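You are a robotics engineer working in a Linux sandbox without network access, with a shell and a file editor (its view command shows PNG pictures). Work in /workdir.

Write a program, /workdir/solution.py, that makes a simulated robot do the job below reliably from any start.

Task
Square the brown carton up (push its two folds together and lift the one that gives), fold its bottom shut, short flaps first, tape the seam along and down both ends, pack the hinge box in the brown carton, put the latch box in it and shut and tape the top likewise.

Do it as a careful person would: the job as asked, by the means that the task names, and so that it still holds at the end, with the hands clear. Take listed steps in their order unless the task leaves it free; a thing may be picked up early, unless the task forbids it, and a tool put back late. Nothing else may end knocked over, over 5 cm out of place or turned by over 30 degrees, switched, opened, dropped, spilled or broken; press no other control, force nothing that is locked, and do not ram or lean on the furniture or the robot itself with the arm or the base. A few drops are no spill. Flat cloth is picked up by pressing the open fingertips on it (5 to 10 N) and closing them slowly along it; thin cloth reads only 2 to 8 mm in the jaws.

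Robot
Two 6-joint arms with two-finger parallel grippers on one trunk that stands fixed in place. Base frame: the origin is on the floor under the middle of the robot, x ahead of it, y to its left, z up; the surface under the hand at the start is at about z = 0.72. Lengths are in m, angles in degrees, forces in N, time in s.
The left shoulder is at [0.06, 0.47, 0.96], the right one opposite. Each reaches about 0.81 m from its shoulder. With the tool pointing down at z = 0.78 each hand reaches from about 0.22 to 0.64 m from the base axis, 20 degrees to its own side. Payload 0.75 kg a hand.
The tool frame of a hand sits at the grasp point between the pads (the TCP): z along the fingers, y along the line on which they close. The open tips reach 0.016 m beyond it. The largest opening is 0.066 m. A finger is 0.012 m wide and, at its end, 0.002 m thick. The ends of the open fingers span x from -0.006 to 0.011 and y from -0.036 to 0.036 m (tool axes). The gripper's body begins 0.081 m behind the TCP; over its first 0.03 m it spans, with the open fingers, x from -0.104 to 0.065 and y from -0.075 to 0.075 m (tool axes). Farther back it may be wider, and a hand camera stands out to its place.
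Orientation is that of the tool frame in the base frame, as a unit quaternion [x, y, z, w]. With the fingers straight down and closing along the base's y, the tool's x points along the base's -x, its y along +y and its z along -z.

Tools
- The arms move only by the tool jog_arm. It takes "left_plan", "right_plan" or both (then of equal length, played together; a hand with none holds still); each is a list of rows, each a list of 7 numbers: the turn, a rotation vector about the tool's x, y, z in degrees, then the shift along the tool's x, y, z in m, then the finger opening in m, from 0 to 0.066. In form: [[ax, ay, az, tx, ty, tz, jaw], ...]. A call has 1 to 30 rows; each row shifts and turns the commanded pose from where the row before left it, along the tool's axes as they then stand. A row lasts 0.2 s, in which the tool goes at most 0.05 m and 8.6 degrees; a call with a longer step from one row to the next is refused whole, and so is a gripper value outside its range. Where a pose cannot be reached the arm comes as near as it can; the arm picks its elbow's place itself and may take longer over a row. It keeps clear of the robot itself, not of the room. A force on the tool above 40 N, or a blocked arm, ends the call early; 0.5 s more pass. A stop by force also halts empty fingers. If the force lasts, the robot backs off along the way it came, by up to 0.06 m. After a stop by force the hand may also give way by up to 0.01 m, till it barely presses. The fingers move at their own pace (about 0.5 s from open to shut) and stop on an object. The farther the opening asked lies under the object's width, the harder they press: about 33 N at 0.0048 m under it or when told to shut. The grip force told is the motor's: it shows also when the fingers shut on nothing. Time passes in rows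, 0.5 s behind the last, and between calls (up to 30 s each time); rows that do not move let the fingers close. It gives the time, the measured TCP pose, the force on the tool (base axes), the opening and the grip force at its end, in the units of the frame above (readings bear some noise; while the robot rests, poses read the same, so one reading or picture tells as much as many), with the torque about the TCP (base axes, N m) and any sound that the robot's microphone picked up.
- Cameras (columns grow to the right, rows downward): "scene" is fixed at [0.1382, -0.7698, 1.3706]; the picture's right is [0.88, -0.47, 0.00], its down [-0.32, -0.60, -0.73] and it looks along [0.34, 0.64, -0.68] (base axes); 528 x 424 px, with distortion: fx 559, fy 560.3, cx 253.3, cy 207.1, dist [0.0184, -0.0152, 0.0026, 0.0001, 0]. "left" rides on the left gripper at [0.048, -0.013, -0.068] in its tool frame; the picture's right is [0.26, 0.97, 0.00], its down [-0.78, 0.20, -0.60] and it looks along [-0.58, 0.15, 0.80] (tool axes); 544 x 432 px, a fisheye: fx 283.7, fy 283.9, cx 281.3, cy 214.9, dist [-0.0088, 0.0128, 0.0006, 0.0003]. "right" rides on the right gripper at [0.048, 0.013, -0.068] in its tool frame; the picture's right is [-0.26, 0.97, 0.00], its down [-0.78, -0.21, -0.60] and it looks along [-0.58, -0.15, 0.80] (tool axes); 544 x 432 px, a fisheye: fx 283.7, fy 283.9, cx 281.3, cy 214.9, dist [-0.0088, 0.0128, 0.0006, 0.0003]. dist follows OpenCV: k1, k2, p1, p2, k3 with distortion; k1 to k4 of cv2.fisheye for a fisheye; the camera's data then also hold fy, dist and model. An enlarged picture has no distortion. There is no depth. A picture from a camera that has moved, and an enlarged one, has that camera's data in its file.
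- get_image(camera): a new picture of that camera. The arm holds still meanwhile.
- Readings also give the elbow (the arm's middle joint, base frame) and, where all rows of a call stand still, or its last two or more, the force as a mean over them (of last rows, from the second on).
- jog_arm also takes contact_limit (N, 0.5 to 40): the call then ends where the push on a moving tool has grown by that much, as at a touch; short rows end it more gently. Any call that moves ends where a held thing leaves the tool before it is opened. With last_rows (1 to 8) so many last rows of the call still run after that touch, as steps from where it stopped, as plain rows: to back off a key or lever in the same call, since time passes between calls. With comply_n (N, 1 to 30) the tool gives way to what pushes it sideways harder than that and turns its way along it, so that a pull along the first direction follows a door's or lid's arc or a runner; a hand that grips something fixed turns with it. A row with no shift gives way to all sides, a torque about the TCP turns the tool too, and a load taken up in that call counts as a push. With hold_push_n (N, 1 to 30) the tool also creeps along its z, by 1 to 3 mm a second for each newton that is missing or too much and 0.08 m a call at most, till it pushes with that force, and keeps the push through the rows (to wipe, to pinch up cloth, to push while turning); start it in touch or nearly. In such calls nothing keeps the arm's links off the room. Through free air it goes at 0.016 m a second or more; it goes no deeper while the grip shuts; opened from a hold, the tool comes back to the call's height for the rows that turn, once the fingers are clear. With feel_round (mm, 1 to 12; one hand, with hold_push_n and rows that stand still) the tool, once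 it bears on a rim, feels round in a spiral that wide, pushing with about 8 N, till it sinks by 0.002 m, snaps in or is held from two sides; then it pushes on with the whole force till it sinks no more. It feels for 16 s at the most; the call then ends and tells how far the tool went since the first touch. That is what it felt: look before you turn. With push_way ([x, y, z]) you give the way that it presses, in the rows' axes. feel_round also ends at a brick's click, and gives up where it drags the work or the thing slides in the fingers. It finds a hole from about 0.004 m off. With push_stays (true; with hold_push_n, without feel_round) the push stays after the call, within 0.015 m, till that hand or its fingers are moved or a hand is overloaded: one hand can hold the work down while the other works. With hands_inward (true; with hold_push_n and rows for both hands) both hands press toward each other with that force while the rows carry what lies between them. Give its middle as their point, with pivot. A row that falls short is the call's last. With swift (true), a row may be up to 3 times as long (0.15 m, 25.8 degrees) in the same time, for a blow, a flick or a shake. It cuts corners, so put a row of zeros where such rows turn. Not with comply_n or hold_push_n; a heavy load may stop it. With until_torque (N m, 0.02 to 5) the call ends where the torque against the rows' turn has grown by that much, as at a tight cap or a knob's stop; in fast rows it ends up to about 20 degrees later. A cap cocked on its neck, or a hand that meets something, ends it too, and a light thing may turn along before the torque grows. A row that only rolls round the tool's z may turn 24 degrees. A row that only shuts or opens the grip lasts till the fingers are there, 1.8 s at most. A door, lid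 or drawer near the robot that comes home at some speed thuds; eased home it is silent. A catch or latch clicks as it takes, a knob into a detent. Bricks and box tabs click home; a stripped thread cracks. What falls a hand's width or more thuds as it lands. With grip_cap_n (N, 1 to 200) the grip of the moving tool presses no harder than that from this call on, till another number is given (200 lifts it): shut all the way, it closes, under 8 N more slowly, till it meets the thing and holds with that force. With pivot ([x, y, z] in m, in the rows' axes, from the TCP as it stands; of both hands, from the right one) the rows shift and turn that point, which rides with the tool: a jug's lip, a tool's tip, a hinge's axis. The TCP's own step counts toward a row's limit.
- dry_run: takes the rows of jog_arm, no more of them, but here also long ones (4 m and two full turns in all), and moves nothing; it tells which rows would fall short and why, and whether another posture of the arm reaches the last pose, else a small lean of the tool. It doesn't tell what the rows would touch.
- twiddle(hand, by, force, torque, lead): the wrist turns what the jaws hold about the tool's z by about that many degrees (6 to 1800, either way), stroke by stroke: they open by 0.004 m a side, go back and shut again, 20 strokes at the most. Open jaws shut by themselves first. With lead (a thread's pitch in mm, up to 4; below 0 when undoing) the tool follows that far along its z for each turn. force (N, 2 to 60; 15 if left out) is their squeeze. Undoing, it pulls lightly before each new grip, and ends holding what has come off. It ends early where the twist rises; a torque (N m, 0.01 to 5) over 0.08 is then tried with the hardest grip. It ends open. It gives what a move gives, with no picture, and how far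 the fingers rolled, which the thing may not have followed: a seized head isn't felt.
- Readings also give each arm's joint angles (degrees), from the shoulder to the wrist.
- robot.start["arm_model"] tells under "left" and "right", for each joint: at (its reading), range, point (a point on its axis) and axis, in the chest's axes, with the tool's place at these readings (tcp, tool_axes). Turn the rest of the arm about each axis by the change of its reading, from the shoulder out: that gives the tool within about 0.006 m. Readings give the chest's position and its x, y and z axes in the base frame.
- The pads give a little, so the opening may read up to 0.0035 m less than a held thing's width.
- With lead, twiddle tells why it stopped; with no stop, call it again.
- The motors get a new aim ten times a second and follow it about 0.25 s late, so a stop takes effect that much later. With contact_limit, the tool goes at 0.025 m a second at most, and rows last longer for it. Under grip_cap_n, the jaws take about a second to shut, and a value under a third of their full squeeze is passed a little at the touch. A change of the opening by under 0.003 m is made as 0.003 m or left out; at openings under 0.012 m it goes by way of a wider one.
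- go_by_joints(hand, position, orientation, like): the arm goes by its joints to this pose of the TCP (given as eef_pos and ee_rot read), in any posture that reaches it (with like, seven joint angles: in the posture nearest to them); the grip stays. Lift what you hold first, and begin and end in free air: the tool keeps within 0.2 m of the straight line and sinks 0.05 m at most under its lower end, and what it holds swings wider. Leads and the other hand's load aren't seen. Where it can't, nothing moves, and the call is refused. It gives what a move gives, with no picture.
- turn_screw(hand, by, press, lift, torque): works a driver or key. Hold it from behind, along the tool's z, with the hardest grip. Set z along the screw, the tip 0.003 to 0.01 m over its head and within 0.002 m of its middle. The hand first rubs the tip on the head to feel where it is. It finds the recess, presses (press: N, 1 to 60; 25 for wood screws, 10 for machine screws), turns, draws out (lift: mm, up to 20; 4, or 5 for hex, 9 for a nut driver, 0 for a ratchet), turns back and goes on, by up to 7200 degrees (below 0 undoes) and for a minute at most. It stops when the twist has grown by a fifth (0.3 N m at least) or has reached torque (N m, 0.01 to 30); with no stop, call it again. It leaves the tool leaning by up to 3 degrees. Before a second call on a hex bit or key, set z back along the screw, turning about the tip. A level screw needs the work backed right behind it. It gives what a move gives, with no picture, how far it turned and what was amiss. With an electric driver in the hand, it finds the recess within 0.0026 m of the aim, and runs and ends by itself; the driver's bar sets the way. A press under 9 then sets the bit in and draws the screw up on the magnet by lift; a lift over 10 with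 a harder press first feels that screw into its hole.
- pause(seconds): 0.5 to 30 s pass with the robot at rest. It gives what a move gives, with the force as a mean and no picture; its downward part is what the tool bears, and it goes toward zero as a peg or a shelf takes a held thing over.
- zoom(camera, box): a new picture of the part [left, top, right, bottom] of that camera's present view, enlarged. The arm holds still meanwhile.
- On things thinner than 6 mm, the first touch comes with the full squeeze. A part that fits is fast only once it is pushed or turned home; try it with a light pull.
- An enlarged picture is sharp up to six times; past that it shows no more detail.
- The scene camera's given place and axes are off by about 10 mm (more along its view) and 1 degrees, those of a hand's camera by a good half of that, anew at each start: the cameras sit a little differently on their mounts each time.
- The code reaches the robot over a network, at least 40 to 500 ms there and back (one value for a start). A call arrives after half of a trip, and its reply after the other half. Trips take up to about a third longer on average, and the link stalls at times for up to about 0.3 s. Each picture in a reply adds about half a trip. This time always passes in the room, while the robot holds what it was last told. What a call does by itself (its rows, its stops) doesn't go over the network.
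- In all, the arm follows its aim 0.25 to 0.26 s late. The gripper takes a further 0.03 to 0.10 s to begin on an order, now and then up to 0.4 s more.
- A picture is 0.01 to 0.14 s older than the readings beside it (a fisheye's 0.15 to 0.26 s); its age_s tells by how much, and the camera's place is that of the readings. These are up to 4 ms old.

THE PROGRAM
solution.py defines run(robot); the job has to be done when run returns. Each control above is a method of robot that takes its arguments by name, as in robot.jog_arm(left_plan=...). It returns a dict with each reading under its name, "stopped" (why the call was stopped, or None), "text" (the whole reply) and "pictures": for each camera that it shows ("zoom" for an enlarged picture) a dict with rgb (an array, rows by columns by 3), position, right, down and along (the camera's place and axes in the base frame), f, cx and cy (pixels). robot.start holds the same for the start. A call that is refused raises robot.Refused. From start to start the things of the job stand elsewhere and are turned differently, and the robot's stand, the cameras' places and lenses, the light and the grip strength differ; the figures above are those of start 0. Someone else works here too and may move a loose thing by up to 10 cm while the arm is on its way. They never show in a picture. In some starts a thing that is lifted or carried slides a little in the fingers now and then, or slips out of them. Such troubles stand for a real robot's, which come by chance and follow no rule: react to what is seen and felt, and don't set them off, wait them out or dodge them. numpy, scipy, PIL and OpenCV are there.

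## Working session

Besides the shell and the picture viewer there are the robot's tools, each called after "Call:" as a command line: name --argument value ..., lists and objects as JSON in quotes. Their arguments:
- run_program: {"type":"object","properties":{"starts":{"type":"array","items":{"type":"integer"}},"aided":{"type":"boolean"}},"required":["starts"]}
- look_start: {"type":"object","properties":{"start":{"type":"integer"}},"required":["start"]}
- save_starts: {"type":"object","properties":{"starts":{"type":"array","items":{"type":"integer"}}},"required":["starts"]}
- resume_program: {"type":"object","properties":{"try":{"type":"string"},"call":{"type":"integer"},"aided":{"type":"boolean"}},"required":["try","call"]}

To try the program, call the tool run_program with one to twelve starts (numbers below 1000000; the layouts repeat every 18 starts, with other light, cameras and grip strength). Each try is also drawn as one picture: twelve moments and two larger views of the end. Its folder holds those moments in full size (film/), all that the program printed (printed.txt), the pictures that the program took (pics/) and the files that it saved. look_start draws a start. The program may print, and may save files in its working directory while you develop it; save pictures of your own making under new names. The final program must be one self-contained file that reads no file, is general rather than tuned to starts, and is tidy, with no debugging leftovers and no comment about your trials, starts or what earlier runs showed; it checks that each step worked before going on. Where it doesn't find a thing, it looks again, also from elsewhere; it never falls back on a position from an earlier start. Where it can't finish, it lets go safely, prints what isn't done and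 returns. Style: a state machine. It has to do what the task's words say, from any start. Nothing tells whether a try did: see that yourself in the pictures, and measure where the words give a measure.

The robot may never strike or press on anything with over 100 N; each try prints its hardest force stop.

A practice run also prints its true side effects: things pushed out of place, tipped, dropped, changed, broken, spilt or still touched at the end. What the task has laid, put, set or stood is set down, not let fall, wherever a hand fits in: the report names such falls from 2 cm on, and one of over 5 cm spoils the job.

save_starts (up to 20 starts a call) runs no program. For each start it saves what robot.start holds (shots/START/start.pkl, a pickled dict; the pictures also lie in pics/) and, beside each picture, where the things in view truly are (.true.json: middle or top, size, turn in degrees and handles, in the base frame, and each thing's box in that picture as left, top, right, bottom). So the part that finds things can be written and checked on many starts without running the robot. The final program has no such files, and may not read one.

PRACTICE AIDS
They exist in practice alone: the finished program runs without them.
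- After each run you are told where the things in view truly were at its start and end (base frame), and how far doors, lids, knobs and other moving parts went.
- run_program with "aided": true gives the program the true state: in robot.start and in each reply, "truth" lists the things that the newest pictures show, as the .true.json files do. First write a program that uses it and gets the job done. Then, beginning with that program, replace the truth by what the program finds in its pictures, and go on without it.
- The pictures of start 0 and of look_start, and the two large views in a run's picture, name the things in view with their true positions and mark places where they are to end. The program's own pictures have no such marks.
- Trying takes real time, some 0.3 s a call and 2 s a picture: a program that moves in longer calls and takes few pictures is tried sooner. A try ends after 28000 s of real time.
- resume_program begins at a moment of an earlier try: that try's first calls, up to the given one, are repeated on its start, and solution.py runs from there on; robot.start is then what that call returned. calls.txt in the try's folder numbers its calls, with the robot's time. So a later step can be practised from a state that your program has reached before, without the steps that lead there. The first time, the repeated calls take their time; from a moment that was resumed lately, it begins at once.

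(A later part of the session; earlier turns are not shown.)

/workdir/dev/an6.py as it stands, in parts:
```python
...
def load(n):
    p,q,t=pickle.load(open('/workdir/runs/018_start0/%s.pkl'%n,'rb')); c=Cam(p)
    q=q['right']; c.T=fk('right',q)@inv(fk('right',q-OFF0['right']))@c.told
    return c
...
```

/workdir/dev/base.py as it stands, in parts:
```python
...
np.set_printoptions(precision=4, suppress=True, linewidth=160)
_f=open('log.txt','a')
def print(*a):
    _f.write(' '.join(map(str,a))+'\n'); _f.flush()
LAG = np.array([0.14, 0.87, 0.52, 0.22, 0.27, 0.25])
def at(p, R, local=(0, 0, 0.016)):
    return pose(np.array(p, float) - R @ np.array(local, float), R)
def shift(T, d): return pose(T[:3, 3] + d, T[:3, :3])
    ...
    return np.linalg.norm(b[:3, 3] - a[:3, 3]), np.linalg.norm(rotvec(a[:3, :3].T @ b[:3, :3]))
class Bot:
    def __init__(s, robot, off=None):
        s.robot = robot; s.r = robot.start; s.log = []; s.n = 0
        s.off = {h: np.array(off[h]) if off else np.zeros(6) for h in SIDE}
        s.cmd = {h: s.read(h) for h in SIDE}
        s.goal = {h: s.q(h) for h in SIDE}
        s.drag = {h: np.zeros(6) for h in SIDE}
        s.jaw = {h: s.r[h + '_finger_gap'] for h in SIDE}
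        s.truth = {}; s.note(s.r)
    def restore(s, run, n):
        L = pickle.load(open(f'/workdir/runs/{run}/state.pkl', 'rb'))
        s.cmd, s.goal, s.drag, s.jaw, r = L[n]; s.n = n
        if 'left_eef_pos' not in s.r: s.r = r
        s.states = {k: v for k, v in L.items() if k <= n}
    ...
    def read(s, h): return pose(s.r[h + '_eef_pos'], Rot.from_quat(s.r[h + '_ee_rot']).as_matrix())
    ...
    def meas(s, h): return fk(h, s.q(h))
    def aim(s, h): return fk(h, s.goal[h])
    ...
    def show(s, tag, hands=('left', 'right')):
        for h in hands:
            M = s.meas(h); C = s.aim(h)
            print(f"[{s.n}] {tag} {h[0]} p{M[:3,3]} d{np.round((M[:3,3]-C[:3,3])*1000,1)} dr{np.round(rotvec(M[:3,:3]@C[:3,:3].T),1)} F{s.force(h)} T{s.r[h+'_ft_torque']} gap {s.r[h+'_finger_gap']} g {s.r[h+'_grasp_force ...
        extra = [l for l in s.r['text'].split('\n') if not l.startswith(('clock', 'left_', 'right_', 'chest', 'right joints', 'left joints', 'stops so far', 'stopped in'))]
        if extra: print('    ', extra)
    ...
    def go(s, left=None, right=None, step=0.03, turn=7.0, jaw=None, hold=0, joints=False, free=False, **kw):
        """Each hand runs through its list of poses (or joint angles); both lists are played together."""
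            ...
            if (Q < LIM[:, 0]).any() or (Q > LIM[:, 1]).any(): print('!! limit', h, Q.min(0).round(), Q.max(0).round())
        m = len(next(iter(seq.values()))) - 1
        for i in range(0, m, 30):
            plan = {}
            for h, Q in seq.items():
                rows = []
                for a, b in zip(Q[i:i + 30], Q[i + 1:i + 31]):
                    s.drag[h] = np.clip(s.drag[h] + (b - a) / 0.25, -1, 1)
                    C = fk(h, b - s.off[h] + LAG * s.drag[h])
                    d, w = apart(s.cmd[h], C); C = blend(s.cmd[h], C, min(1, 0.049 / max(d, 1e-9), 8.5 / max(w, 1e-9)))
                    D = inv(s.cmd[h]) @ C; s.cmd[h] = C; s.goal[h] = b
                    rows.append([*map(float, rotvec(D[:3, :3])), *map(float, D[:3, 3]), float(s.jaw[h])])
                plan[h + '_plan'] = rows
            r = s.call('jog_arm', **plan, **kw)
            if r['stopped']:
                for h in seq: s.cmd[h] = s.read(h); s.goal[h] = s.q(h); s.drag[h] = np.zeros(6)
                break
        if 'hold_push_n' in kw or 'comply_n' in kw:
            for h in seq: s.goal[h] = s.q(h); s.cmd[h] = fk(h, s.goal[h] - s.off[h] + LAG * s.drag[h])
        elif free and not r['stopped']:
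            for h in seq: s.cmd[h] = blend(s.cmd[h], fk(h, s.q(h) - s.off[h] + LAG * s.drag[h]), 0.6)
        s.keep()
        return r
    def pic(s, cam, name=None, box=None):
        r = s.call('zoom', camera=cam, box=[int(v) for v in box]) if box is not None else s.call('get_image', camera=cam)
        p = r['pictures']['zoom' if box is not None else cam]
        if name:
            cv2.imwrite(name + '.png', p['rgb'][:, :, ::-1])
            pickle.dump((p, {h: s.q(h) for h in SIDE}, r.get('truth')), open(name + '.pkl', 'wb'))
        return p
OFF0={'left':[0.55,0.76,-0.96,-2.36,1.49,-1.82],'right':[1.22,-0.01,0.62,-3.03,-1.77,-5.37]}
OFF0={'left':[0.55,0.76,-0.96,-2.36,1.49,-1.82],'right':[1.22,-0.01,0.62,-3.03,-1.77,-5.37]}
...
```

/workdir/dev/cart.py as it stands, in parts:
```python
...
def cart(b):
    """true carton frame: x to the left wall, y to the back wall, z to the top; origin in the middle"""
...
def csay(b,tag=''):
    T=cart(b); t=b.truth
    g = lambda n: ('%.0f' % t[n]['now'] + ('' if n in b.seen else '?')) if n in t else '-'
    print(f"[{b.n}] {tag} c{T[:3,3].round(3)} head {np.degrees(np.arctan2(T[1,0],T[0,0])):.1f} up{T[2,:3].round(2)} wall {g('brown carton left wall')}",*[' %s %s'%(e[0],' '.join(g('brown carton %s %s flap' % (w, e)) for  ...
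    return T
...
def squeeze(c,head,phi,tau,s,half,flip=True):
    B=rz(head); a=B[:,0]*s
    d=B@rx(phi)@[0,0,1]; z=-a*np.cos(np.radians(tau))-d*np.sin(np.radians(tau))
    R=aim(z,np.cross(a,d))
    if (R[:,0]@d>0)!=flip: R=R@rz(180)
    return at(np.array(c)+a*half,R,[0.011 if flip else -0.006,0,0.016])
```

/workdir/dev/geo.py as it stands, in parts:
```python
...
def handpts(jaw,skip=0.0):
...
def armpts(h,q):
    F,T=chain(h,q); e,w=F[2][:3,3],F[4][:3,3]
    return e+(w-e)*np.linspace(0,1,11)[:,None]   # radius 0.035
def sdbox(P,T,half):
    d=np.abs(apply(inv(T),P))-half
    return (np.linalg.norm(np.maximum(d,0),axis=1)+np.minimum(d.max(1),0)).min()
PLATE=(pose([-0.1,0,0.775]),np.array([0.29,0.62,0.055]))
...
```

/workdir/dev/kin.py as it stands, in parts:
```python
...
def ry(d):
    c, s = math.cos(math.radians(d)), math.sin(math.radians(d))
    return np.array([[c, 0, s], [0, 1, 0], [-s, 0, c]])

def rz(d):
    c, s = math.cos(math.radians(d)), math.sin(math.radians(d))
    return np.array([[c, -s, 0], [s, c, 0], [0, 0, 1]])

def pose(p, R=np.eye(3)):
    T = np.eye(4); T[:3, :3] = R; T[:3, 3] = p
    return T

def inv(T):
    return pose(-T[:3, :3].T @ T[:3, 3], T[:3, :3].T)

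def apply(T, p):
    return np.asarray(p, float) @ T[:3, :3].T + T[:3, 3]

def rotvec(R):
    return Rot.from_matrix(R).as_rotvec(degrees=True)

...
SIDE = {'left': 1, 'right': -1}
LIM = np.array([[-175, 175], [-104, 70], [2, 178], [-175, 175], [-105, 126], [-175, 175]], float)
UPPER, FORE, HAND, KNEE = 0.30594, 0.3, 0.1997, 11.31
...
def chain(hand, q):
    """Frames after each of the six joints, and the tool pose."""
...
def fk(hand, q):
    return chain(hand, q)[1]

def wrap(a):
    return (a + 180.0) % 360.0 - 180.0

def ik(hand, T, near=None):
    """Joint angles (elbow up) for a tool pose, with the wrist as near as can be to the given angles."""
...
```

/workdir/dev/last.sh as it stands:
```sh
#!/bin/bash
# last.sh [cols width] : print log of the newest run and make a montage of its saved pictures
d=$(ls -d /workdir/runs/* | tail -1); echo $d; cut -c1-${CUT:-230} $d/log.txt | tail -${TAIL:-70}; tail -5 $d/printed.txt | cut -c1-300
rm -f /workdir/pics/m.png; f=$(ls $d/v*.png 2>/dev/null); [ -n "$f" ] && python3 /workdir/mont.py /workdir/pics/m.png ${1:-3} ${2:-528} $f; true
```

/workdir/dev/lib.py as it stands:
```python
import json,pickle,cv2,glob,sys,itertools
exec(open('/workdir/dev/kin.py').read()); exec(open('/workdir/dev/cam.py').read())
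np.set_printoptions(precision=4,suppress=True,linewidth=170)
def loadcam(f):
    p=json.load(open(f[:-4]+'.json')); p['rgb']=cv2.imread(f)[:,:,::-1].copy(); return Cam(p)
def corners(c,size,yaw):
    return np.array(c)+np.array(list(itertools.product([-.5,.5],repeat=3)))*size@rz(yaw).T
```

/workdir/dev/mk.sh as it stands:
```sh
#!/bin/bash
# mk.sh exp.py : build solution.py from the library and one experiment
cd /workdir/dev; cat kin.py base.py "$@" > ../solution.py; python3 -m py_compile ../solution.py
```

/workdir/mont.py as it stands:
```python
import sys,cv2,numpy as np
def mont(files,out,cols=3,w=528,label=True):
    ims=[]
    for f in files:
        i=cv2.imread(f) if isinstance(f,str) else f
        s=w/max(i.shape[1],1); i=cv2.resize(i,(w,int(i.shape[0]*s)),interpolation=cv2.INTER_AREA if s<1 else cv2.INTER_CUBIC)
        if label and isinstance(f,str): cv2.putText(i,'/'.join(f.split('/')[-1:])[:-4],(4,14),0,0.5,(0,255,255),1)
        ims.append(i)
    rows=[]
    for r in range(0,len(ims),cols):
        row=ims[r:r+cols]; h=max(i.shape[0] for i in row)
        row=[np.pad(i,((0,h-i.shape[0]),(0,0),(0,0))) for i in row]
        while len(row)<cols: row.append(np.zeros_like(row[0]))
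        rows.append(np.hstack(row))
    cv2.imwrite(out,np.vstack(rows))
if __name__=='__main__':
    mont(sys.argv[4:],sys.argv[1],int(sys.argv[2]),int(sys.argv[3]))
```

```bash
cd /workdir/dev; sed -i "s/s.jaw = {h: s.r\[h + '_finger_gap'\] for h in SIDE}/s.jaw = {h: float(np.clip(s.r[h + '_finger_gap'], 0, 0.066)) for h in SIDE}/" base.py; cat > x2.py <<'E'
from lib import *
def loads(h,q):
    """lever arms of a weight at the hand about each joint"""
    F,T=chain(h,q); s=SIDE[h]
    ax=[-s*F[0][:3,2],F[1][:3,1],F[2][:3,1],-s*F[3][:3,0],F[4][:3,1],-s*F[5][:3,0]]
    pts=[(F[1][:3,3]+F[2][:3,3])/2,(F[2][:3,3]+F[4][:3,3])/2,apply(T,[0,0,-0.12])]
    g=np.array([0,0,-1.0]); m=np.array([[0,0,0],[.8,.9,1.1],[0,.9,1.1],[0,0,1.1],[0,0,1.1],[0,0,0]])
    return np.array([sum(m[j][k]*9.81*np.cross(pts[k]-F[j][:3,3],g)@ax[j] for k in range(3)) for j in range(6)])
for run in ('030_start0','030_start25'):
  D=pickle.load(open(f'/workdir/runs/{run}/fr.pkl','rb'))
  for hand in SIDE:
    print(run,hand)
    for j in range(6):
        X=[];Y=[];big=[]
        for h,q0,g,q,F,Tq,t,st in D:
            if h!=hand or abs(g[j]-q0[j])<2.9 or (abs(g[j]-q0[j])<3.1 and False): continue
            s=np.sign(g[j]-q0[j]); L=loads(h,g)[j]; X.append([-s,-s*abs(L),L,1]); Y.append(q[j]-g[j]); big.append(abs(g[j]-q0[j])>3.1)
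        X=np.array(X);Y=np.array(Y);big=np.array(big)
        c=np.linalg.lstsq(X,Y,rcond=None)[0]; r=Y-X@c
        print('  ',j+1,c.round(3),'rms',r.std().round(3),'big',(r*X[:,0])[big].mean().round(2),'small',(r*X[:,0])[~big].mean().round(2),'Lmax',abs(X[:,2]).max().round(1))
    H=[d for d in D if d[0]==hand]
    for a,b in zip(H,H[1:]):
        if np.allclose(b[1],b[2]): print('    hold',(b[3]-a[3]).round(2))
E
python3 x2.py
```

```text
030_start0 left
   1 [ 0.052  0.     0.    -0.783] rms 0.511 big -0.21 small 0.09 Lmax 0.0
   2 [ 0.676  0.061  0.109 -0.392] rms 0.326 big -0.0 small 0.0 Lmax 10.7
   3 [ 0.353  0.018  0.205 -0.887] rms 0.319 big -0.04 small 0.02 Lmax 5.1
   4 [0.065 0.24  0.278 0.988] rms 0.65 big -0.06 small 0.03 Lmax 0.9
   5 [ 0.336 -0.104  0.482  0.082] rms 0.58 big 0.04 small -0.02 Lmax 0.8
   6 [ 0.272  0.     0.    -0.245] rms 0.521 big 0.03 small -0.01 Lmax 0.0
    hold [-0.04 -0.14  0.14 -0.03  0.06  0.07]
    hold [-0.12  0.06 -0.09  0.19 -0.2  -0.38]
    hold [-0.05  0.   -0.04  0.   -0.07  0.06]
    hold [-0.03  0.08 -0.11 -0.    0.08  0.08]
030_start0 right
   1 [ 0.101  0.     0.    -0.588] rms 0.35 big -0.04 small 0.01 Lmax 0.0
   2 [ 0.274  0.118  0.163 -0.587] rms 0.274 big 0.03 small -0.01 Lmax 9.6
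   3 [ 0.037  0.067  0.339 -1.447] rms 0.367 big -0.07 small 0.03 Lmax 5.3
   4 [0.205 0.085 0.028 0.854] rms 0.536 big 0.14 small -0.07 Lmax 0.8
   5 [0.134 0.193 0.293 0.051] rms 0.381 big -0.12 small 0.05 Lmax 0.9
   6 [ 0.271  0.     0.    -0.173] rms 0.522 big 0.14 small -0.07 Lmax 0.0
    hold [-0.01 -0.   -0.02 -0.11 -0.02  0.06]
    hold [-0.1  -0.18  0.23  0.02  0.23 -0.05]
    hold [-0.06 -0.27 -0.09 -0.04  0.06 -0.04]
    hold [ 0.16  0.11  0.14  0.13  0.15 -0.18]
030_start25 left
   1 [ 0.052  0.     0.    -0.643] rms 0.5 big -0.19 small 0.08 Lmax 0.0
   2 [ 0.543  0.071  0.135 -0.734] rms 0.282 big 0.04 small -0.02 Lmax 10.7
   3 [ 1.051 -0.138  0.108 -0.092] rms 0.459 big 0.01 small -0.01 Lmax 5.1
   4 [-0.063  0.548  0.082  0.907] rms 0.654 big -0.04 small 0.02 Lmax 0.9
   5 [ 0.367 -0.241  0.126  0.102] rms 0.457 big 0.07 small -0.04 Lmax 0.8
   6 [ 0.178  0.     0.    -0.233] rms 0.561 big 0.04 small -0.02 Lmax 0.0
    hold [-0.02 -0.25  0.19  0.   -0.05 -0.23]
    hold [-0.1   0.06 -0.22  0.07 -0.05 -0.03]
    hold [-0.11  0.06 -0.1   0.    0.02 -0.12]
    hold [-0.04  0.1  -0.12  0.01  0.09 -0.13]
030_start25 right
   1 [ 0.124  0.     0.    -0.182] rms 0.267 big 0.01 small -0.0 Lmax 0.0
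   2 [ 0.702  0.045  0.205 -1.059] rms 0.344 big -0.06 small 0.02 Lmax 9.6
   3 [ 0.211  0.045  0.261 -1.24 ] rms 0.661 big -0.12 small 0.06 Lmax 5.3
   4 [0.156 0.186 0.208 0.188] rms 0.416 big 0.14 small -0.07 Lmax 0.8
   5 [0.173 0.126 0.305 0.099] rms 0.377 big -0.04 small 0.02 Lmax 0.9
   6 [0.188 0.    0.    0.016] rms 0.327 big 0.0 small -0.0 Lmax 0.0
    hold [-0.07  0.07 -0.16  0.04  0.07  0.02]
    hold [-0.18 -0.07  0.05  0.33  0.26 -0.39]
    hold [-0.06 -0.09 -0.09  0.13  0.01 -0.04]
    hold [ 0.03 -0.01  0.26  0.08  0.1  -0.13]
```

```bash
cd /workdir/dev; cat > x3.py <<'E'
exec(open('x2.py').read().split("for run in")[0])
from scipy.optimize import least_squares
import json
for run in ('030_start0','030_start25'):
  D=pickle.load(open(f'/workdir/runs/{run}/fr.pkl','rb'))
  S=pickle.load(open(f'/workdir/runs/{run}/state.pkl','rb'))
  for hand in SIDE:
    H=[d for d in D if d[0]==hand and np.abs(d[2]-d[1]).min()>2.9]
    G=np.array([d[2] for d in H]);Q=np.array([d[3] for d in H]);Sg=np.sign(G-np.array([d[1] for d in H])); L=np.array([loads(hand,g) for g in G]); T=[fk(hand,g) for g in G]
    p0=np.array([0.33,0.1*SIDE[hand],1.0])
    def res(x,full=False):
        E=pose(p0+x[:3]*1e-3,Rot.from_rotvec(x[3:6],degrees=True).as_matrix())@pose(-p0)
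        C=np.array([ik(hand,E@t,g) for t,g in zip(T,G)]); R=[];cs=[]
        for j in range(6):
            X=np.column_stack([-Sg[:,j]]+([-Sg[:,j]*abs(L[:,j])] if j in(1,2) else [])+([L[:,j]] if j in (1,2,3,4) else []))
            c=np.linalg.lstsq(X,Q[:,j]-C[:,j],rcond=None)[0]; R.append(Q[:,j]-C[:,j]-X@c); cs.append(c.round(3))
        return (np.array(R),cs) if full else np.ravel(R)
    x=least_squares(res,np.zeros(6),loss='soft_l1',f_scale=0.2,diff_step=None).x; R,cs=res(x,True)
    print(run,hand,'E',x.round(2),'rms',R.std(1).round(2),'\n   ',*cs)
    print('   first',S[1][4][hand+'_ee_rot'])
E
python3 x3.py; python3 - <<'E'
import pickle
for s in (0,7,16):
    d=pickle.load(open(f'/workdir/shots/{s}/start.pkl','rb')); print({k:d[k] for k in d if 'ee' in k})
E
```

```text
030_start0 left E [-0.2   1.55  9.97 -0.97 -0.67 -0.02] rms [0.13 0.19 0.32 0.2  0.21 0.26] 
    [0.163] [0.59  0.076 0.17 ] [ 0.53  -0.021  0.048] [0.223 0.576] [0.283 0.257] [0.238]
   first [0.003, 1.0, 0.002, -0.009]
030_start0 right E [ 1.81 -0.07  9.06  0.87 -0.96 -0.  ] rms [0.13 0.22 0.4  0.23 0.25 0.25] 
    [0.134] [0.289 0.118 0.15 ] [ 0.444 -0.016  0.127] [0.181 0.41 ] [0.261 0.22 ] [0.211]
   first [0.001, 1.0, -0.004, -0.01]
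030_start25 left E [-0.38  1.03  9.14 -0.92 -0.84  0.02] rms [0.17 0.24 0.42 0.22 0.24 0.29] 
    [0.17] [0.547 0.074 0.179] [0.268 0.034 0.043] [0.225 0.568] [0.266 0.349] [0.171]
   first [-0.001, 1.0, 0.002, -0.01]
030_start25 right E [ 2.16 -0.05  7.21  0.36 -1.14 -0.09] rms [0.14 0.3  0.54 0.27 0.27 0.33] 
    [0.155] [0.564 0.069 0.131] [ 0.676 -0.031  0.148] [0.165 0.499] [0.273 0.096] [0.167]
   first [0.001, 1.0, -0.006, -0.008]
{'left_eef_pos': [0.3438, 0.0836, 1.0001], 'left_ee_rot': [0.0, 1.0, 0.004, -0.003], 'right_eef_pos': [0.3219, -0.1461, 1.0328], 'right_ee_rot': [-0.001, 1.0, -0.004, -0.004]}
{'left_eef_pos': [0.2747, 0.0932, 1.0545], 'left_ee_rot': [0.001, 1.0, 0.004, -0.003], 'right_eef_pos': [0.3604, -0.2128, 1.0479], 'right_ee_rot': [0.0, 1.0, -0.004, -0.003]}
{'left_eef_pos': [0.3291, 0.1318, 1.0326], 'left_ee_rot': [0.001, 1.0, 0.006, -0.004], 'right_eef_pos': [0.3429, -0.0868, 0.9743], 'right_ee_rot': [-0.001, 1.0, -0.005, -0.003]}
```

```bash
cd /workdir/dev; cat > x3.py <<'E'
exec(open('x2.py').read().split("for run in")[0])
from scipy.optimize import least_squares
def levers(h,q):
    F,T=chain(h,q); s=SIDE[h]
    ax=[-s*F[0][:3,2],F[1][:3,1],F[2][:3,1],-s*F[3][:3,0],F[4][:3,1],-s*F[5][:3,0]]
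    pts=[F[2][:3,3],F[4][:3,3],apply(T,[0,0,-0.1]),apply(T,[-0.1,0,-0.1])]
    return np.array([[np.cross(p-F[j][:3,3],[0,0,-1.0])@ax[j] for p in pts] for j in range(6)])
sets=[]
for run in ('030_start0','030_start25'):
  D=pickle.load(open(f'/workdir/runs/{run}/fr.pkl','rb'))
  for hand in SIDE:
    H=[d for d in D if d[0]==hand and np.abs(d[2]-d[1]).min()>2.9]
    G=np.array([d[2] for d in H]);Q=np.array([d[3] for d in H]);dq=G-np.array([d[1] for d in H])
    sets.append((hand,G,Q,dq,np.array([levers(hand,g) for g in G]),[fk(hand,g) for g in G]))
def model(x,LV,Sg):
    m=x[:4]; L=LV@m; L[:,2]=LV[:,2,1:]@m[1:]+x[22]*LV[:,2,1]; L[:,3:]=LV[:,3:,2:]@m[2:]
    return L*x[4:10]-Sg*(x[10:16]+x[16:22]*abs(L)),L
def res(x):
    R=[]
    for i,(hand,G,Q,dq,LV,T) in enumerate(sets):
        e=x[23+6*i:29+6*i]; p0=np.array([0.33,0.1*SIDE[hand],1.0])
        E=pose(p0+e[:3]*1e-3,Rot.from_rotvec(e[3:6],degrees=True).as_matrix())@pose(-p0)
        C=np.array([ik(hand,E@t,g) for t,g in zip(T,G)]); R.append(Q-C-model(x,LV,np.sign(dq))[0])
    return np.vstack(R)
x0=np.r_[8,8,10,1,[0.1]*6,[0.2]*6,[0.03]*6,0,np.zeros(24)]
x=least_squares(lambda x:np.r_[res(x).ravel(),(x[2]-10),(x[:23]-x0[:23])*0.03],x0,loss='soft_l1',f_scale=0.2).x
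print('m',x[:4],x[22],'\nsag',x[4:10],'\nf0',x[10:16],'\nf1',x[16:22],'\nE',x[23:].reshape(4,6).round(2))
R=res(x); dq=np.vstack([s[3] for s in sets]); small=abs(dq).max(1)<3.1; G=np.vstack([s[1] for s in sets])
print('small',R[small].std(0),'big',R[~small].std(0))
Sg=np.sign(dq)
for j in (1,2):
    print(j+1,'corr with signs',[round(float((R[small,j]*Sg[small,k]).mean()),2) for k in range(6)])
    o=np.argsort(G[small,2]); print(np.c_[G[small,1],G[small,2],Sg[small,1],Sg[small,2],R[small,1],R[small,2]][o][::5].round(2)) if j==2 else 0
E
python3 x3.py
```

```text
m [6.629  8.017  9.9933 0.534 ] -14.025210552177592 
sag [0.1    0.1418 0.2211 0.4264 0.1783 0.9721] 
f0 [0.1552 0.439  0.3768 0.1161 0.2651 0.2005] 
f1 [ 0.03    0.0779  0.0336  0.1594  0.0306 -0.1446] 
E [[-0.07  1.53 10.09 -0.97 -0.68 -0.03]
 [ 1.15 -0.16  9.15  0.86 -0.94  0.01]
 [-0.19  1.    9.06 -0.91 -0.82  0.02]
 [ 1.36 -0.12  7.43  0.36 -1.13 -0.11]]
small [0.1357 0.2462 0.433  0.2246 0.2536 0.2799] big [0.1697 0.2379 0.4097 0.2511 0.2327 0.3053]
2 corr with signs [-0.01, 0.01, 0.02, -0.02, -0.02, 0.02]
3 corr with signs [0.04, 0.01, 0.0, 0.03, 0.04, -0.04]
[[ 23.27  24.09   1.    -1.    -0.49   0.72]
 [ 13.22  33.7    1.    -1.    -1.3    2.41]
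 [ 10.22  36.7   -1.     1.    -0.62   1.05]
 [ 19.81  37.24   1.    -1.     0.15  -0.3 ]
 [ 12.56  42.15  -1.    -1.     0.06  -0.35]
 [  6.32  45.81  -1.    -1.    -0.12  -0.06]
 [ -3.91  49.95   1.    -1.    -0.09   0.34]
 [ -6.91  52.95  -1.     1.     0.16  -0.35]
 [  5.03  54.11   1.    -1.    -0.18   0.37]
 [ 11.35  55.11  -1.    -1.    -0.25   0.25]
 [  6.89  56.9   -1.    -1.     0.44  -0.73]
 [  2.03  57.11  -1.     1.    -0.04   0.31]
 [ 14.35  58.11   1.     1.    -0.05   0.12]
 [  9.89  59.9    1.     1.    -0.13   0.2 ]
 [  1.13  64.91  -1.    -1.     0.13  -0.2 ]
 [ -0.45  66.87   1.     1.     0.32  -0.73]
 [  4.13  67.91   1.     1.     0.39  -0.84]
 [ 36.08  69.17   1.     1.     0.06   0.27]
 [ -5.99  72.03   1.     1.    -0.2    0.32]
 [ -2.5   74.53  -1.    -1.    -0.02   0.13]
 [  0.5   77.53   1.     1.     0.25  -0.11]
 [ 17.03  79.91   1.    -1.    -0.29   0.12]
 [  2.04  86.75   1.     1.     0.09   0.14]
 [ -6.    90.62  -1.     1.    -0.01   0.26]
 [ 13.64  93.7   -1.     1.    -0.04  -0.02]
 [  0.58  95.26   1.    -1.    -0.14   0.23]
 [ 14.59  98.69   1.     1.     0.18  -0.08]
 [ -6.89 102.94   1.    -1.     0.    -0.22]
 [ -9.89 105.94  -1.     1.     0.07   0.23]
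 [  5.58 108.17  -1.    -1.     0.1   -0.29]
 [  4.88 111.63  -1.    -1.    -0.07  -0.05]
 [  7.88 114.63   1.     1.    -0.1   -0.03]
 [  3.36 118.8    1.    -1.    -0.2    0.43]
 [ -2.33 121.79   1.     1.     0.18  -0.48]
 [  4.31 127.17  -1.     1.    -0.02   0.22]
 [ -9.29 131.9   -1.     1.    -0.05   0.15]]
```

```bash
cd /workdir/dev; cat > x4.py <<'E'
exec(open('x3.py').read().split("def model")[0])
def model(x,LV,Sg):
    L=LV[:,:,2]*10; L[:,1]+=LV[:,1,0]*x[0]+LV[:,1,1]*x[1]; L[:,2]+=LV[:,2,1]*x[2]; L[:,0]=0; L[:,5]=LV[:,5,3]*10
    return L*x[4:10]-Sg*(x[10:16]+x[16:22]*abs(L)),L
def res(x):
    R=[]
    for i,(hand,G,Q,dq,LV,T) in enumerate(sets):
        e=x[23+6*i:29+6*i]; p0=np.array([0.33,0.1*SIDE[hand],1.0])
        E=pose(p0+e[:3]*1e-3,Rot.from_rotvec(e[3:6],degrees=True).as_matrix())@pose(-p0)
        for t,q in zip(T,Q-model(x,LV,np.sign(dq))[0]):
            A=E@t; B=fk(hand,q); R.append(np.r_[(B[:3,3]-A[:3,3])*1000,rotvec(B[:3,:3]@A[:3,:3].T)*3])
    return np.array(R)
x0=np.r_[7,8,5,0,[0.1]*6,[0.2]*6,[0.03]*6,0,np.zeros(24)]
x=least_squares(lambda x:np.r_[res(x).ravel(),(x[:4]-x0[:4])*0.3,(x[4:23]-x0[4:23])*5],x0,loss='soft_l1',f_scale=1,max_nfev=15).x
print('m',x[:4],x[22],'\nsag',x[4:10],'\nf0',x[10:16],'\nf1',x[16:22],'\nE',x[23:].reshape(4,6).round(2))
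R=res(x); dq=np.vstack([s[3] for s in sets]); small=abs(dq).max(1)<3.1
print('small',R[small].std(0),'big',R[~small].std(0))
d=pickle.load(open('/workdir/shots/0/start.pkl','rb'))
for h in SIDE:
    M=pose(d[h+'_eef_pos'],Rot.from_quat(d[h+'_ee_rot']).as_matrix()); q=ik(h,M)
    C=fk(h,q-model(x,levers(h,q)[None],np.zeros((1,6)))[0][0]); print(h,(C[:3,3]-M[:3,3])*1000,rotvec(C[:3,:3]@M[:3,:3].T))
E
python3 x4.py
```

```text
m [ 7.1523  7.898   5.0345 -0.    ] -2.1323898130372446e-17 
sag [ 0.1     0.0803 -0.0302  0.1965  0.1587  0.0745] 
f0 [0.1554 0.4481 0.2855 0.1245 0.2664 0.1903] 
f1 [ 0.03    0.0745  0.0272  0.1255 -0.0296 -0.0059] 
E [[-0.51  1.55  2.93 -0.63  0.06  0.04]
 [-0.15 -0.41  2.44  0.62  0.02 -0.08]
 [-0.75  0.99  1.99 -0.57 -0.01  0.11]
 [-0.22 -0.18  1.34  0.17 -0.17 -0.12]]
small [1.0256 1.2775 1.1902 0.8632 0.6264 0.4415] big [0.9294 1.5784 1.3174 1.0028 0.6    0.4456]
left [-0.6441  0.8767  5.937 ] [-0.53   -0.3893  0.0006]
right [-0.8644 -1.0666  4.1494] [ 0.4132 -0.3342 -0.0006]
```

```bash
cd /workdir/dev; python3 - <<'E'
s=open('base.py').read()
s=s.replace("LAG = np.array([0.14, 0.87, 0.52, 0.22, 0.27, 0.25])\n",'''def lead(h, q, drag):
    """How far the command must lie from the joint angles q, against sag and friction."""
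    F, T = chain(h, q); hand = apply(T, [0, 0, -0.1]); elbow, wrist = F[2][:3, 3], F[4][:3, 3]
    arm = lambda j, k, p: np.cross(p - F[j][:3, 3], [0, 0, -1.0]) @ F[j][:3, k]
    load = np.array([0, 10 * arm(1, 1, hand) + 7 * arm(1, 1, elbow) + 8 * arm(1, 1, wrist), 10 * arm(2, 1, hand) + 5 * arm(2, 1, wrist),
                     -SIDE[h] * 10 * arm(3, 0, hand), 10 * arm(4, 1, hand), 0])
    return drag * ([0.155, 0.45, 0.29, 0.125, 0.25, 0.19] + np.abs(load) * [0, 0.075, 0.027, 0.125, 0, 0]) - load * [0, 0.08, -0.03, 0.2, 0.16, 0]
''')
s=s.replace("C = fk(h, b - s.off[h] + LAG * s.drag[h])","C = fk(h, b - s.off[h] + lead(h, b, s.drag[h]))")
s=s.replace("fk(h, s.goal[h] - s.off[h] + LAG * s.drag[h])","fk(h, s.goal[h] - s.off[h] + lead(h, s.goal[h], s.drag[h]))")
s=s.replace("fk(h, s.q(h) - s.off[h] + LAG * s.drag[h])","fk(h, s.q(h) - s.off[h] + lead(h, s.q(h), s.drag[h]))")
s=s.replace("s.cmd = {h: s.read(h) for h in SIDE}","s.cmd = {h: shift(s.read(h), [0, 0, 0.0025]) for h in SIDE}")
open('base.py','w').write(s)
E
cat >> geo.py <<'E'
exec(open('/workdir/dev/base.py').read().split('class Bot')[0].replace("def print","def _p").replace("_f=open('log.txt','a')",""))
exec(open('/workdir/dev/cart.py').read())
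def track(h,Ts,branch=1):
    q=ik(h,Ts[0])
    if q is None: return None
    if branch<0: q=wrap(q*[1,1,1,1,-1,1]+[0,0,0,180,0,180])
    Q=[q]
    for T in Ts[1:]:
        q=ik(h,T,Q[-1])
        if q is None: return None
        Q.append(q)
    return np.array(Q)
def rate(h,Ts,Q,jaw=0.03):
    if Q is None: return 'unreachable'
    f,bd=handpts(jaw); P=np.vstack([apply(T,np.vstack([f,bd])) for T in Ts]); A=np.vstack([armpts(h,q) for q in Q])
    w=max(np.linalg.norm(T[:3,3]-HAND*T[:3,2]-[0.06,0.47*SIDE[h],0.96]) for T in Ts)
    return f"{Q[0].round().astype(int)}->{Q[-1].round().astype(int)} lim {np.minimum(Q-LIM[:,0],LIM[:,1]-Q).min():.0f} reach {w:.3f} q5min {abs(Q[:,4]).min():.0f} plate {min(sdbox(P,*PLATE),sdbox(A,*PLATE)-0.035):.3f} zmin {P[:,2].min():.3f}"
E
cat > x2.py <<'E'
from geo import *
for xc,yc in ((0.40,-0.125),(0.39,-0.05)):
 for psi in (20,40):
  for roll in (1,-1):
   for br in (1,-1):
    G=pose([-0.1215+0.018,-0.02,0.0765],aim(rz(psi)@[1,0,0],[0,0,roll]))
    Ts=[pose([xc-0.04*a/95,yc,0.72+0.0785*np.cos(np.radians(a))+0.1215*np.sin(np.radians(a))+0.012],ry(a))@G for a in np.linspace(0,95,12)]
    print(xc,yc,psi,roll,br,rate('right',Ts,track('right',Ts,br)))
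E
python3 x2.py
```

```text
0.4 -0.125 20 1 1 [  79   32  138 -120   85  -98]->[  33   26   78   21   70 -243] lim -68 reach 0.506 q5min 29 plate -0.005 zmin 0.812
0.4 -0.125 20 1 -1 [ 79  32 138  60 -85  82]->[ 33  26  78 201 -70 -63] lim -26 reach 0.506 q5min 29 plate -0.005 zmin 0.812
0.4 -0.125 20 -1 1 [  79   32  138 -120   85   82]->[ 33  26  78  21  70 -63] lim 38 reach 0.506 q5min 29 plate -0.008 zmin 0.812
0.4 -0.125 20 -1 -1 [ 79  32 138  60 -85 -98]->[  33   26   78  201  -70 -243] lim -68 reach 0.506 q5min 29 plate -0.008 zmin 0.812
0.4 -0.125 40 1 1 [  67   31  148 -153   89  -91]->[  26   22   91 -315   59   97] lim -144 reach 0.464 q5min 2 plate 0.009 zmin 0.812
0.4 -0.125 40 1 -1 [ 67  31 148  27 -89  89]->[  26   22   91 -135  -59  277] lim -102 reach 0.464 q5min 2 plate 0.009 zmin 0.812
0.4 -0.125 40 -1 1 [  67   31  148 -153   89   89]->[  26   22   91 -315   59  277] lim -144 reach 0.464 q5min 2 plate 0.002 zmin 0.812
0.4 -0.125 40 -1 -1 [ 67  31 148  27 -89 -91]->[  26   22   91 -135  -59   97] lim 16 reach 0.464 q5min 2 plate 0.002 zmin 0.812
0.39 -0.05 20 1 1 [  83   36  123 -115   81 -109]->[  40   34   65   19   72 -233] lim -58 reach 0.540 q5min 36 plate -0.015 zmin 0.812
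0.39 -0.05 20 1 -1 [ 83  36 123  65 -81  71]->[ 40  34  65 199 -72 -53] lim -24 reach 0.540 q5min 36 plate -0.015 zmin 0.812
0.39 -0.05 20 -1 1 [  83   36  123 -115   81   71]->[ 40  34  65  19  72 -53] lim 34 reach 0.540 q5min 36 plate -0.018 zmin 0.812
0.39 -0.05 20 -1 -1 [  83   36  123   65  -81 -109]->[  40   34   65  199  -72 -233] lim -58 reach 0.540 q5min 36 plate -0.018 zmin 0.812
0.39 -0.05 40 1 1 [  75   33  134 -144   79  -98]->[  35   28   82   43   56 -254] lim -81 reach 0.493 q5min 7 plate -0.001 zmin 0.812
0.39 -0.05 40 1 -1 [ 75  33 134  36 -79  82]->[ 35  28  82 223 -56 -74] lim -48 reach 0.493 q5min 7 plate -0.001 zmin 0.812
0.39 -0.05 40 -1 1 [  75   33  134 -144   79   82]->[ 35  28  82  43  56 -74] lim 31 reach 0.493 q5min 7 plate -0.008 zmin 0.812
0.39 -0.05 40 -1 -1 [ 75  33 134  36 -79 -98]->[  35   28   82  223  -56 -254] lim -81 reach 0.493 q5min 7 plate -0.008 zmin 0.812
```

```bash
cd /workdir; cat > dev/x1.py <<'E'
def run(robot):
    b = Bot(robot,OFF0); b.restore('026_start0',59)
    b.pic('scene'); T=csay(b,'start'); c=T[:3,3]; H=np.degrees(np.arctan2(T[1,0],T[0,0])); tau=25
    tp=lambda h: apply(b.meas(h),[0.011,0,0.016])
    def both(W,half,tag,**kw):
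        r=b.go(left=[squeeze(c,H,phi,tau,1,half) for c,H,phi in W],right=[squeeze(c,H,phi,tau,-1,half) for c,H,phi in W],**kw)
        T=csay(b,tag); print('    ',(apply(inv(T),tp('left'))*1000).round(1),(apply(inv(T),tp('right'))*1000).round(1),'span',np.linalg.norm(tp('left')-tp('right')).round(4),tp('left'),tp('right'))
    b.go(left=shift(b.aim('left'),[0,0,0.06]),right=shift(b.aim('right'),[0,-0.03,0.02]))
    both([(c+[0,0,0.03],H,-50)],0.15,'pre',joints=True,jaw={'left':0.06,'right':0.06},free=True)
    both([(c,H,-50)],0.125,'pre',step=0.015,free=True)
    half=0.114; both([(c,H,-50)],half,half,step=0.005)
    K=dict(hands_inward=True,hold_push_n=8)
    both([(c,H,-50)],half,'press',hold=6,**K); print(b.r['text'][-600:])
    b.pic('scene','v0')
    c1=np.array([0.36,-0.13,0.885])
    both([(c+[0,0,0.03],H,-50)],half,'lift',step=0.006,**K)
    both([(c1,H,-50)],half,'lift',step=0.012,**K)
    if b.truth['brown carton']['centre'][2]<0.76: return
    for p in (-50,-20,10):
        both([(c1,H,p+d) for d in range(5,31,5)],half,'turn',**K)
    b.show('t'); b.pic('scene','v2')
    c2=np.array([0.385,-0.12,0.86])
    both([(c1+(c2-c1)*t,H+(120-H)*t,40) for t in np.linspace(0,1,9)[1:]],half,'yawed',**K); b.show('t')
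    for z in (0.85,0.845,0.84):
        both([([0.385,-0.12,z],120,40)],half,z,step=0.005,**K)
    both([([0.385,-0.12,z],120,40)],0.13,'open',step=0.005)
    b.pic('scene','v3')
E
dev/mk.sh cart.py x1.py
```

```text
(no output)
```

Call:
resume_program --try "026_start0" --call 59 --aided true

```text
start 0: the program ran to its end; ended at 126 s after 19 calls; force stops 0; side effects: pk carton left bottom is still touched; picture: runs/031_start0/film.png
truly, at the start (base frame, m): brown carton middle [0.32, -0.135, 0.722], turned -90.0 degrees; hinge box middle [0.394, 0.201, 0.734], turned -170.0 degrees; brown carton inside top [0.28, -0.135, 0.798], turned -90.0 degrees; latch box middle [0.444, 0.1, 0.737], turned 175.0 degrees; brown carton left wall middle [0.32, -0.1, 0.728], turned to 2.0 degrees (shut 90.0, open 0.0); brown carton left top flap middle [0.4, -0.1, 0.728], turned to 0.0 degrees (shut 90.0, open 0.0); brown carton left bottom flap middle [0.24, -0.1, 0.728], turned to 0.0 degrees (shut 90.0, open 0.0); brown carton front top flap middle [0.404, -0.135, 0.722], turned to 0.0 degrees (shut 90.0, open 0.0); brown carton front bottom flap middle [0.236, -0.135, 0.722], turned to 0.0 degrees (shut 90.0, open 0.0); brown carton back wall middle [0.32, -0.285, 0.731], turned to 178.0 degrees (shut 90.0, open 0.0); brown carton back top flap middle [0.404, -0.285, 0.731], turned to 0.0 degrees (shut 90.0, open 0.0); brown carton back bottom flap middle [0.236, -0.285, 0.731], turned to 0.0 degrees (shut 90.0, open 0.0); brown carton right wall middle [0.32, -0.32, 0.724], turned to 2.0 degrees (shut 90.0, open 0.0); brown carton right top flap middle [0.4, -0.32, 0.724], turned to -0.0 degrees (shut 90.0, open 0.0); brown carton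 right bottom flap middle [0.24, -0.32, 0.724], turned to -0.0 degrees (shut 90.0, open 0.0); leaflet middle [0.699, -0.21, 0.853], turned -90.0 degrees
truly, at the end (base frame, m): brown carton middle [0.297, -0.001, 0.722], turned -66.0 degrees; hinge box middle [0.394, 0.201, 0.734], turned -170.0 degrees; brown carton inside top [0.261, -0.017, 0.798], turned -66.0 degrees; latch box middle [0.444, 0.127, 0.737], turned 162.0 degrees; brown carton left wall middle [0.277, 0.043, 0.766], turned to 32.7 degrees (shut 90.0, open 0.0); brown carton left top flap middle [0.35, 0.076, 0.765], turned to 1.0 degrees (shut 90.0, open 0.0); brown carton left bottom flap middle [0.205, 0.01, 0.766], turned to 0.2 degrees (shut 90.0, open 0.0); brown carton back wall middle [0.35, -0.115, 0.807], turned to 147.3 degrees (shut 90.0, open 0.0); brown carton right top flap middle [0.442, -0.126, 0.763], turned to -0.0 degrees (shut 90.0, open 0.0); brown carton right wall middle [0.37, -0.159, 0.763], turned to 32.7 degrees (shut 90.0, open 0.0); brown carton back top flap middle [0.426, -0.081, 0.807], turned to 0.1 degrees (shut 90.0, open 0.0); brown carton front bottom flap middle [0.221, -0.035, 0.722], turned to 0.6 degrees (shut 90.0, open 0.0); brown carton back bottom flap middle [0.273, -0.15, 0.807], turned to 0.0 degrees (shut 90.0, open 0.0); brown carton right bottom flap middle [0.297, -0.192, 0.763], turned to 0.2 degrees (shut 90.0, open 0.0); leaflet middle [0.699, -0.21, 0.853], turned -90.0 degrees; red tape gun middle [0.361, -0.557, 0.749], turned 9.0 degrees
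truly, parts that move: brown carton left wall turns from 90 (shut) to 0 (open) degrees: 2 at the start, 2 to 90.3 on the way, 32.7 at the end; brown carton left top flap turns from 90 (shut) to 0 (open) degrees: 0 at the start, 0 to 1.4 on the way, 1 at the end; brown carton left bottom flap turns from 90 (shut) to 0 (open) degrees: 0 at the start, 0 to 0.2 on the way, 0.2 at the end; brown carton front top flap turns from 90 (shut) to 0 (open) degrees: 0 at the start, 0 to 0 on the way, 0 at the end; brown carton front bottom flap turns from 90 (shut) to 0 (open) degrees: 0 at the start, 0 to 0.6 on the way, 0.6 at the end; brown carton back wall turns from 90 (shut) to 0 (open) degrees: 178 at the start, 89.7 to 178 on the way, 147.3 at the end; brown carton back top flap turns from 90 (shut) to 0 (open) degrees: 0 at the start, 0 to 0.1 on the way, 0.1 at the end; brown carton back bottom flap turns from 90 (shut) to 0 (open) degrees: 0 at the start, 0 to 0 on the way, 0 at the end
```

```bash
cd /workdir; dev/last.sh 4 450
```

```text
/workdir/runs/031_start0
[60] start c[ 0.329 -0.142  0.799] head 89.3 up[-0.  1.  0.] wall 90  b 0 -0 0 0  t 0 -0 - 0 FL [ 2. -2. -4.] FR [ 3.  1. -5.]  
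[62] pre c[ 0.329 -0.142  0.799] head 89.3 up[-0.  1.  0.] wall 90  b 0 -0 0 0  t 0 -0 - 0 FL [ 3. -2.  6.] FR [ 4. -0.  4.]  
     [149.6  31.8  -2. ] [-149.2   31.7    2. ] span 0.2988 [0.3284 0.0073 0.8303] [ 0.3289 -0.2915  0.8308]
[63] pre c[ 0.329 -0.142  0.799] head 89.3 up[-0.  1.  0.] wall 90  b 0 -0 0 0  t 0 -0 - 0 FL [-3.  5.  8.] FR [-2. -1.  8.]  
     [125.5   1.4  -0.5] [-124.9    1.1    0.3] span 0.2504 [ 0.3297 -0.0169  0.7999] [ 0.3275 -0.2673  0.8001]
[64] 0.114 c[ 0.329 -0.142  0.799] head 89.3 up[-0.  1.  0.] wall 90  b 0 -0 0 0  t 0 -0 - 0 FL [-4.  8.  6.] FR [-3. -1.  6.]  
     [114.8  -0.6  -0.4] [-113.9   -0.7    0.6] span 0.2287 [ 0.3296 -0.0276  0.798 ] [ 0.328  -0.2562  0.7983]
[65] press c[ 0.333 -0.144  0.799] head 89.4 up[ 0.01  1.   -0.  ] wall 89  b 0 -0 0 0  t 0 -0 - 0 FL [-5. 11. 10.] FR [-2. -7.  8.]  
     [114.   -1.5  -0.3] [-113.3    0.4    1.2] span 0.2274 [ 0.3341 -0.0297  0.798 ] [ 0.3334 -0.2571  0.7981]
2, 1.1329]
right_eef_pos: [0.3535, -0.2854, 0.8015]
right_ee_rot: [0.439, 0.654, 0.611, -0.08]
right_wrist_force: [-2.0, -7.4, 7.9]
right_mean force: [-3.05, -9.92, 8.88]
right_ft_torque: [-0.27, 0.14, 0.1]
right_finger_gap: 0.0595
right_grasp_force: 0.0
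right_joint angles: [3.1, 40.9, 0.0, 145.6, 120.7, 79.4, -54.5]
right_elbow: [0.3011, -0.4569, 1.1481]
left joints allow a turn about the tool's z of: [130.0, -220.0]
right joints allow a turn about the tool's z of: [230.0, -120.0]
chest position: [-0.0002, -0.0002, 0.9599]
chest axes: [[1.0, 0.0, 0.0001], [0.0, 1.0, 0.0], [-0.0001, 0.0, 1.0]]
[67] lift c[ 0.33  -0.14   0.814] head 88.7 up[-0.09  1.   -0.01] wall 81  b 0 -0 0 0  t 0 -0 - 0 FL [  4.   5. -12.] FR [  3. -15. -10.]  
     [112.2  12.1   0.2] [-112.5    4.3    1.5] span 0.2248 [ 0.3331 -0.0277  0.8154] [ 0.3293 -0.2521  0.8286]
[68] lift c[ 0.356 -0.13   0.87 ] head 90.5 up[-0.09  1.    0.  ] wall 79  b 0 -0 0 0  t 0 -0 - 0 FL [ -1.  11. -12.] FR [ -1. -13.  -8.]  
     [110.7  19.8   2.2] [-112.4    5.4    1.7] span 0.2235 [ 0.3575 -0.0177  0.88  ] [ 0.3591 -0.2412  0.8857]
[69] turn c[ 0.346 -0.097  0.797] head 92.4 up[ 0.06  1.   -0.  ] wall 78  b 0 0 1 0  t 0 -0 - 0 FL [-6.  4.  1.] FR [-2. -1. -6.]  
     [ 65.9 108.5  13.5] [-123.6   94.4   -1.6] span 0.1906 [ 0.3572 -0.0369  0.9089] [ 0.3499 -0.2258  0.8842]
[70] turn c[ 0.347 -0.115  0.791] head 91.9 up[ 0.12  0.99 -0.01] wall 65  b 0 0 1 0  t 0 -0 - 0 FL [-8.  8.  3.] FR [-7. -1.  4.]  
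     [85.5 77.3 16. ] [-95.1 105.3   6.4] span 0.183 [ 0.361  -0.0384  0.8777] [ 0.3578 -0.2213  0.884 ]
[71] turn c[ 0.343 -0.099  0.786] head 90.3 up[ 0.15  0.99 -0.02] wall 58  b 0 0 1 0  t 0 -0 - 0 FL [-10.   7.   3.] FR [-8. -2.  5.]  
     [76.2 87.8 16.8] [-109.   117.8   14.4] span 0.1877 [ 0.3609 -0.0371  0.8844] [ 0.36   -0.2248  0.8857]
[71] t l p[ 0.3592 -0.0179  0.8819] d[0. 0. 0.] dr[0. 0. 0.] F[-10.    7.1   3.2] T[0.11, -0.12, 0.3] gap 0.0601 g 0.1 q[41. 42. 89. 90. 61. 95.] 
[71] t r p[ 0.3577 -0.2439  0.8832] d[0. 0. 0.] dr[0. 0. 0.] F[-7.9 -2.1  5.2] T[-0.25, -0.17, -0.25] gap 0.0598 g 0.0 q[  7.  27. 120.  73.  79.  75.] 
[73] yawed c[ 0.331 -0.076  0.772] head 111.3 up[ 0.22  0.97 -0.03] wall 42  b 0 0 1 0  t 1 -0 - 0 FL [ 7. -6. -7.] FR [-13.  -2.   4.]  
     [50.7 78.9 11.7] [-127.3  119.2   48.2] span 0.1861 [ 0.3328 -0.0412  0.8595] [ 0.4342 -0.1973  0.8576]
[73] t l p[ 0.3215 -0.0256  0.8569] d[0. 0. 0.] dr[0. 0. 0.] F[ 6.7 -6.4 -7.4] T[-0.25, -0.06, -0.1] gap 0.0601 g 0.1 q[ 55.  34. 113. 149.  42.  59.] 
[73] t r p[ 0.4419 -0.2149  0.8551] d[0. 0. 0.] dr[0. 0. 0.] F[-12.9  -2.3   4.4] T[-0.01, -0.17, -0.24] gap 0.0599 g 0.0 q[ 14.  56.  67.  55. 106.  90.] 
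[74] 0.85 c[ 0.331 -0.076  0.772] head 111.2 up[ 0.22  0.97 -0.04] wall 43  b 0 0 1 0  t 1 -0 - 0 FL [ 2. -6. -1.] FR [-1.  0.  4.]  
     [55.3 78.1 16.9] [-137.8  114.5   47.5] span 0.1989 [ 0.336  -0.0347  0.8601] [ 0.4367 -0.2059  0.8515]
[75] 0.845 c[ 0.325 -0.064  0.759] head 112.5 up[ 0.27  0.96 -0.06] wall 31  b 0 0 1 0  t 1 -0 - 0 FL [-6.  5.  5.] FR [3. 1. 2.]  
     [47.8 66.5 15. ] [-144.6  132.    36.9] span 0.2044 [ 0.3325 -0.0303  0.8346] [ 0.4342 -0.2074  0.8439]
[76] 0.84 c[ 0.325 -0.063  0.76 ] head 112.0 up[ 0.26  0.96 -0.06] wall 32  b 0 0 1 0  t 1 -0 - 0 FL [ 6. -8. -8.] FR [-14.  -2.   4.]  
     [46.9 69.1 17.2] [-151.5  124.8   40.1] span 0.2073 [ 0.3349 -0.0292  0.8382] [ 0.4365 -0.21    0.8383]
[77] open c[ 0.325 -0.062  0.761] head 112.2 up[ 0.26  0.96 -0.06] wall 33  b 0 0 1 0  t 1 -0 - 0 FL [ 6. -8. -9.] FR [-14.  -1.   4.]  
     [70.1 62.5 11. ] [-178.5  132.1   43.5] span 0.2602 [ 0.3188 -0.0083  0.8393] [ 0.45   -0.2331  0.8397]
```

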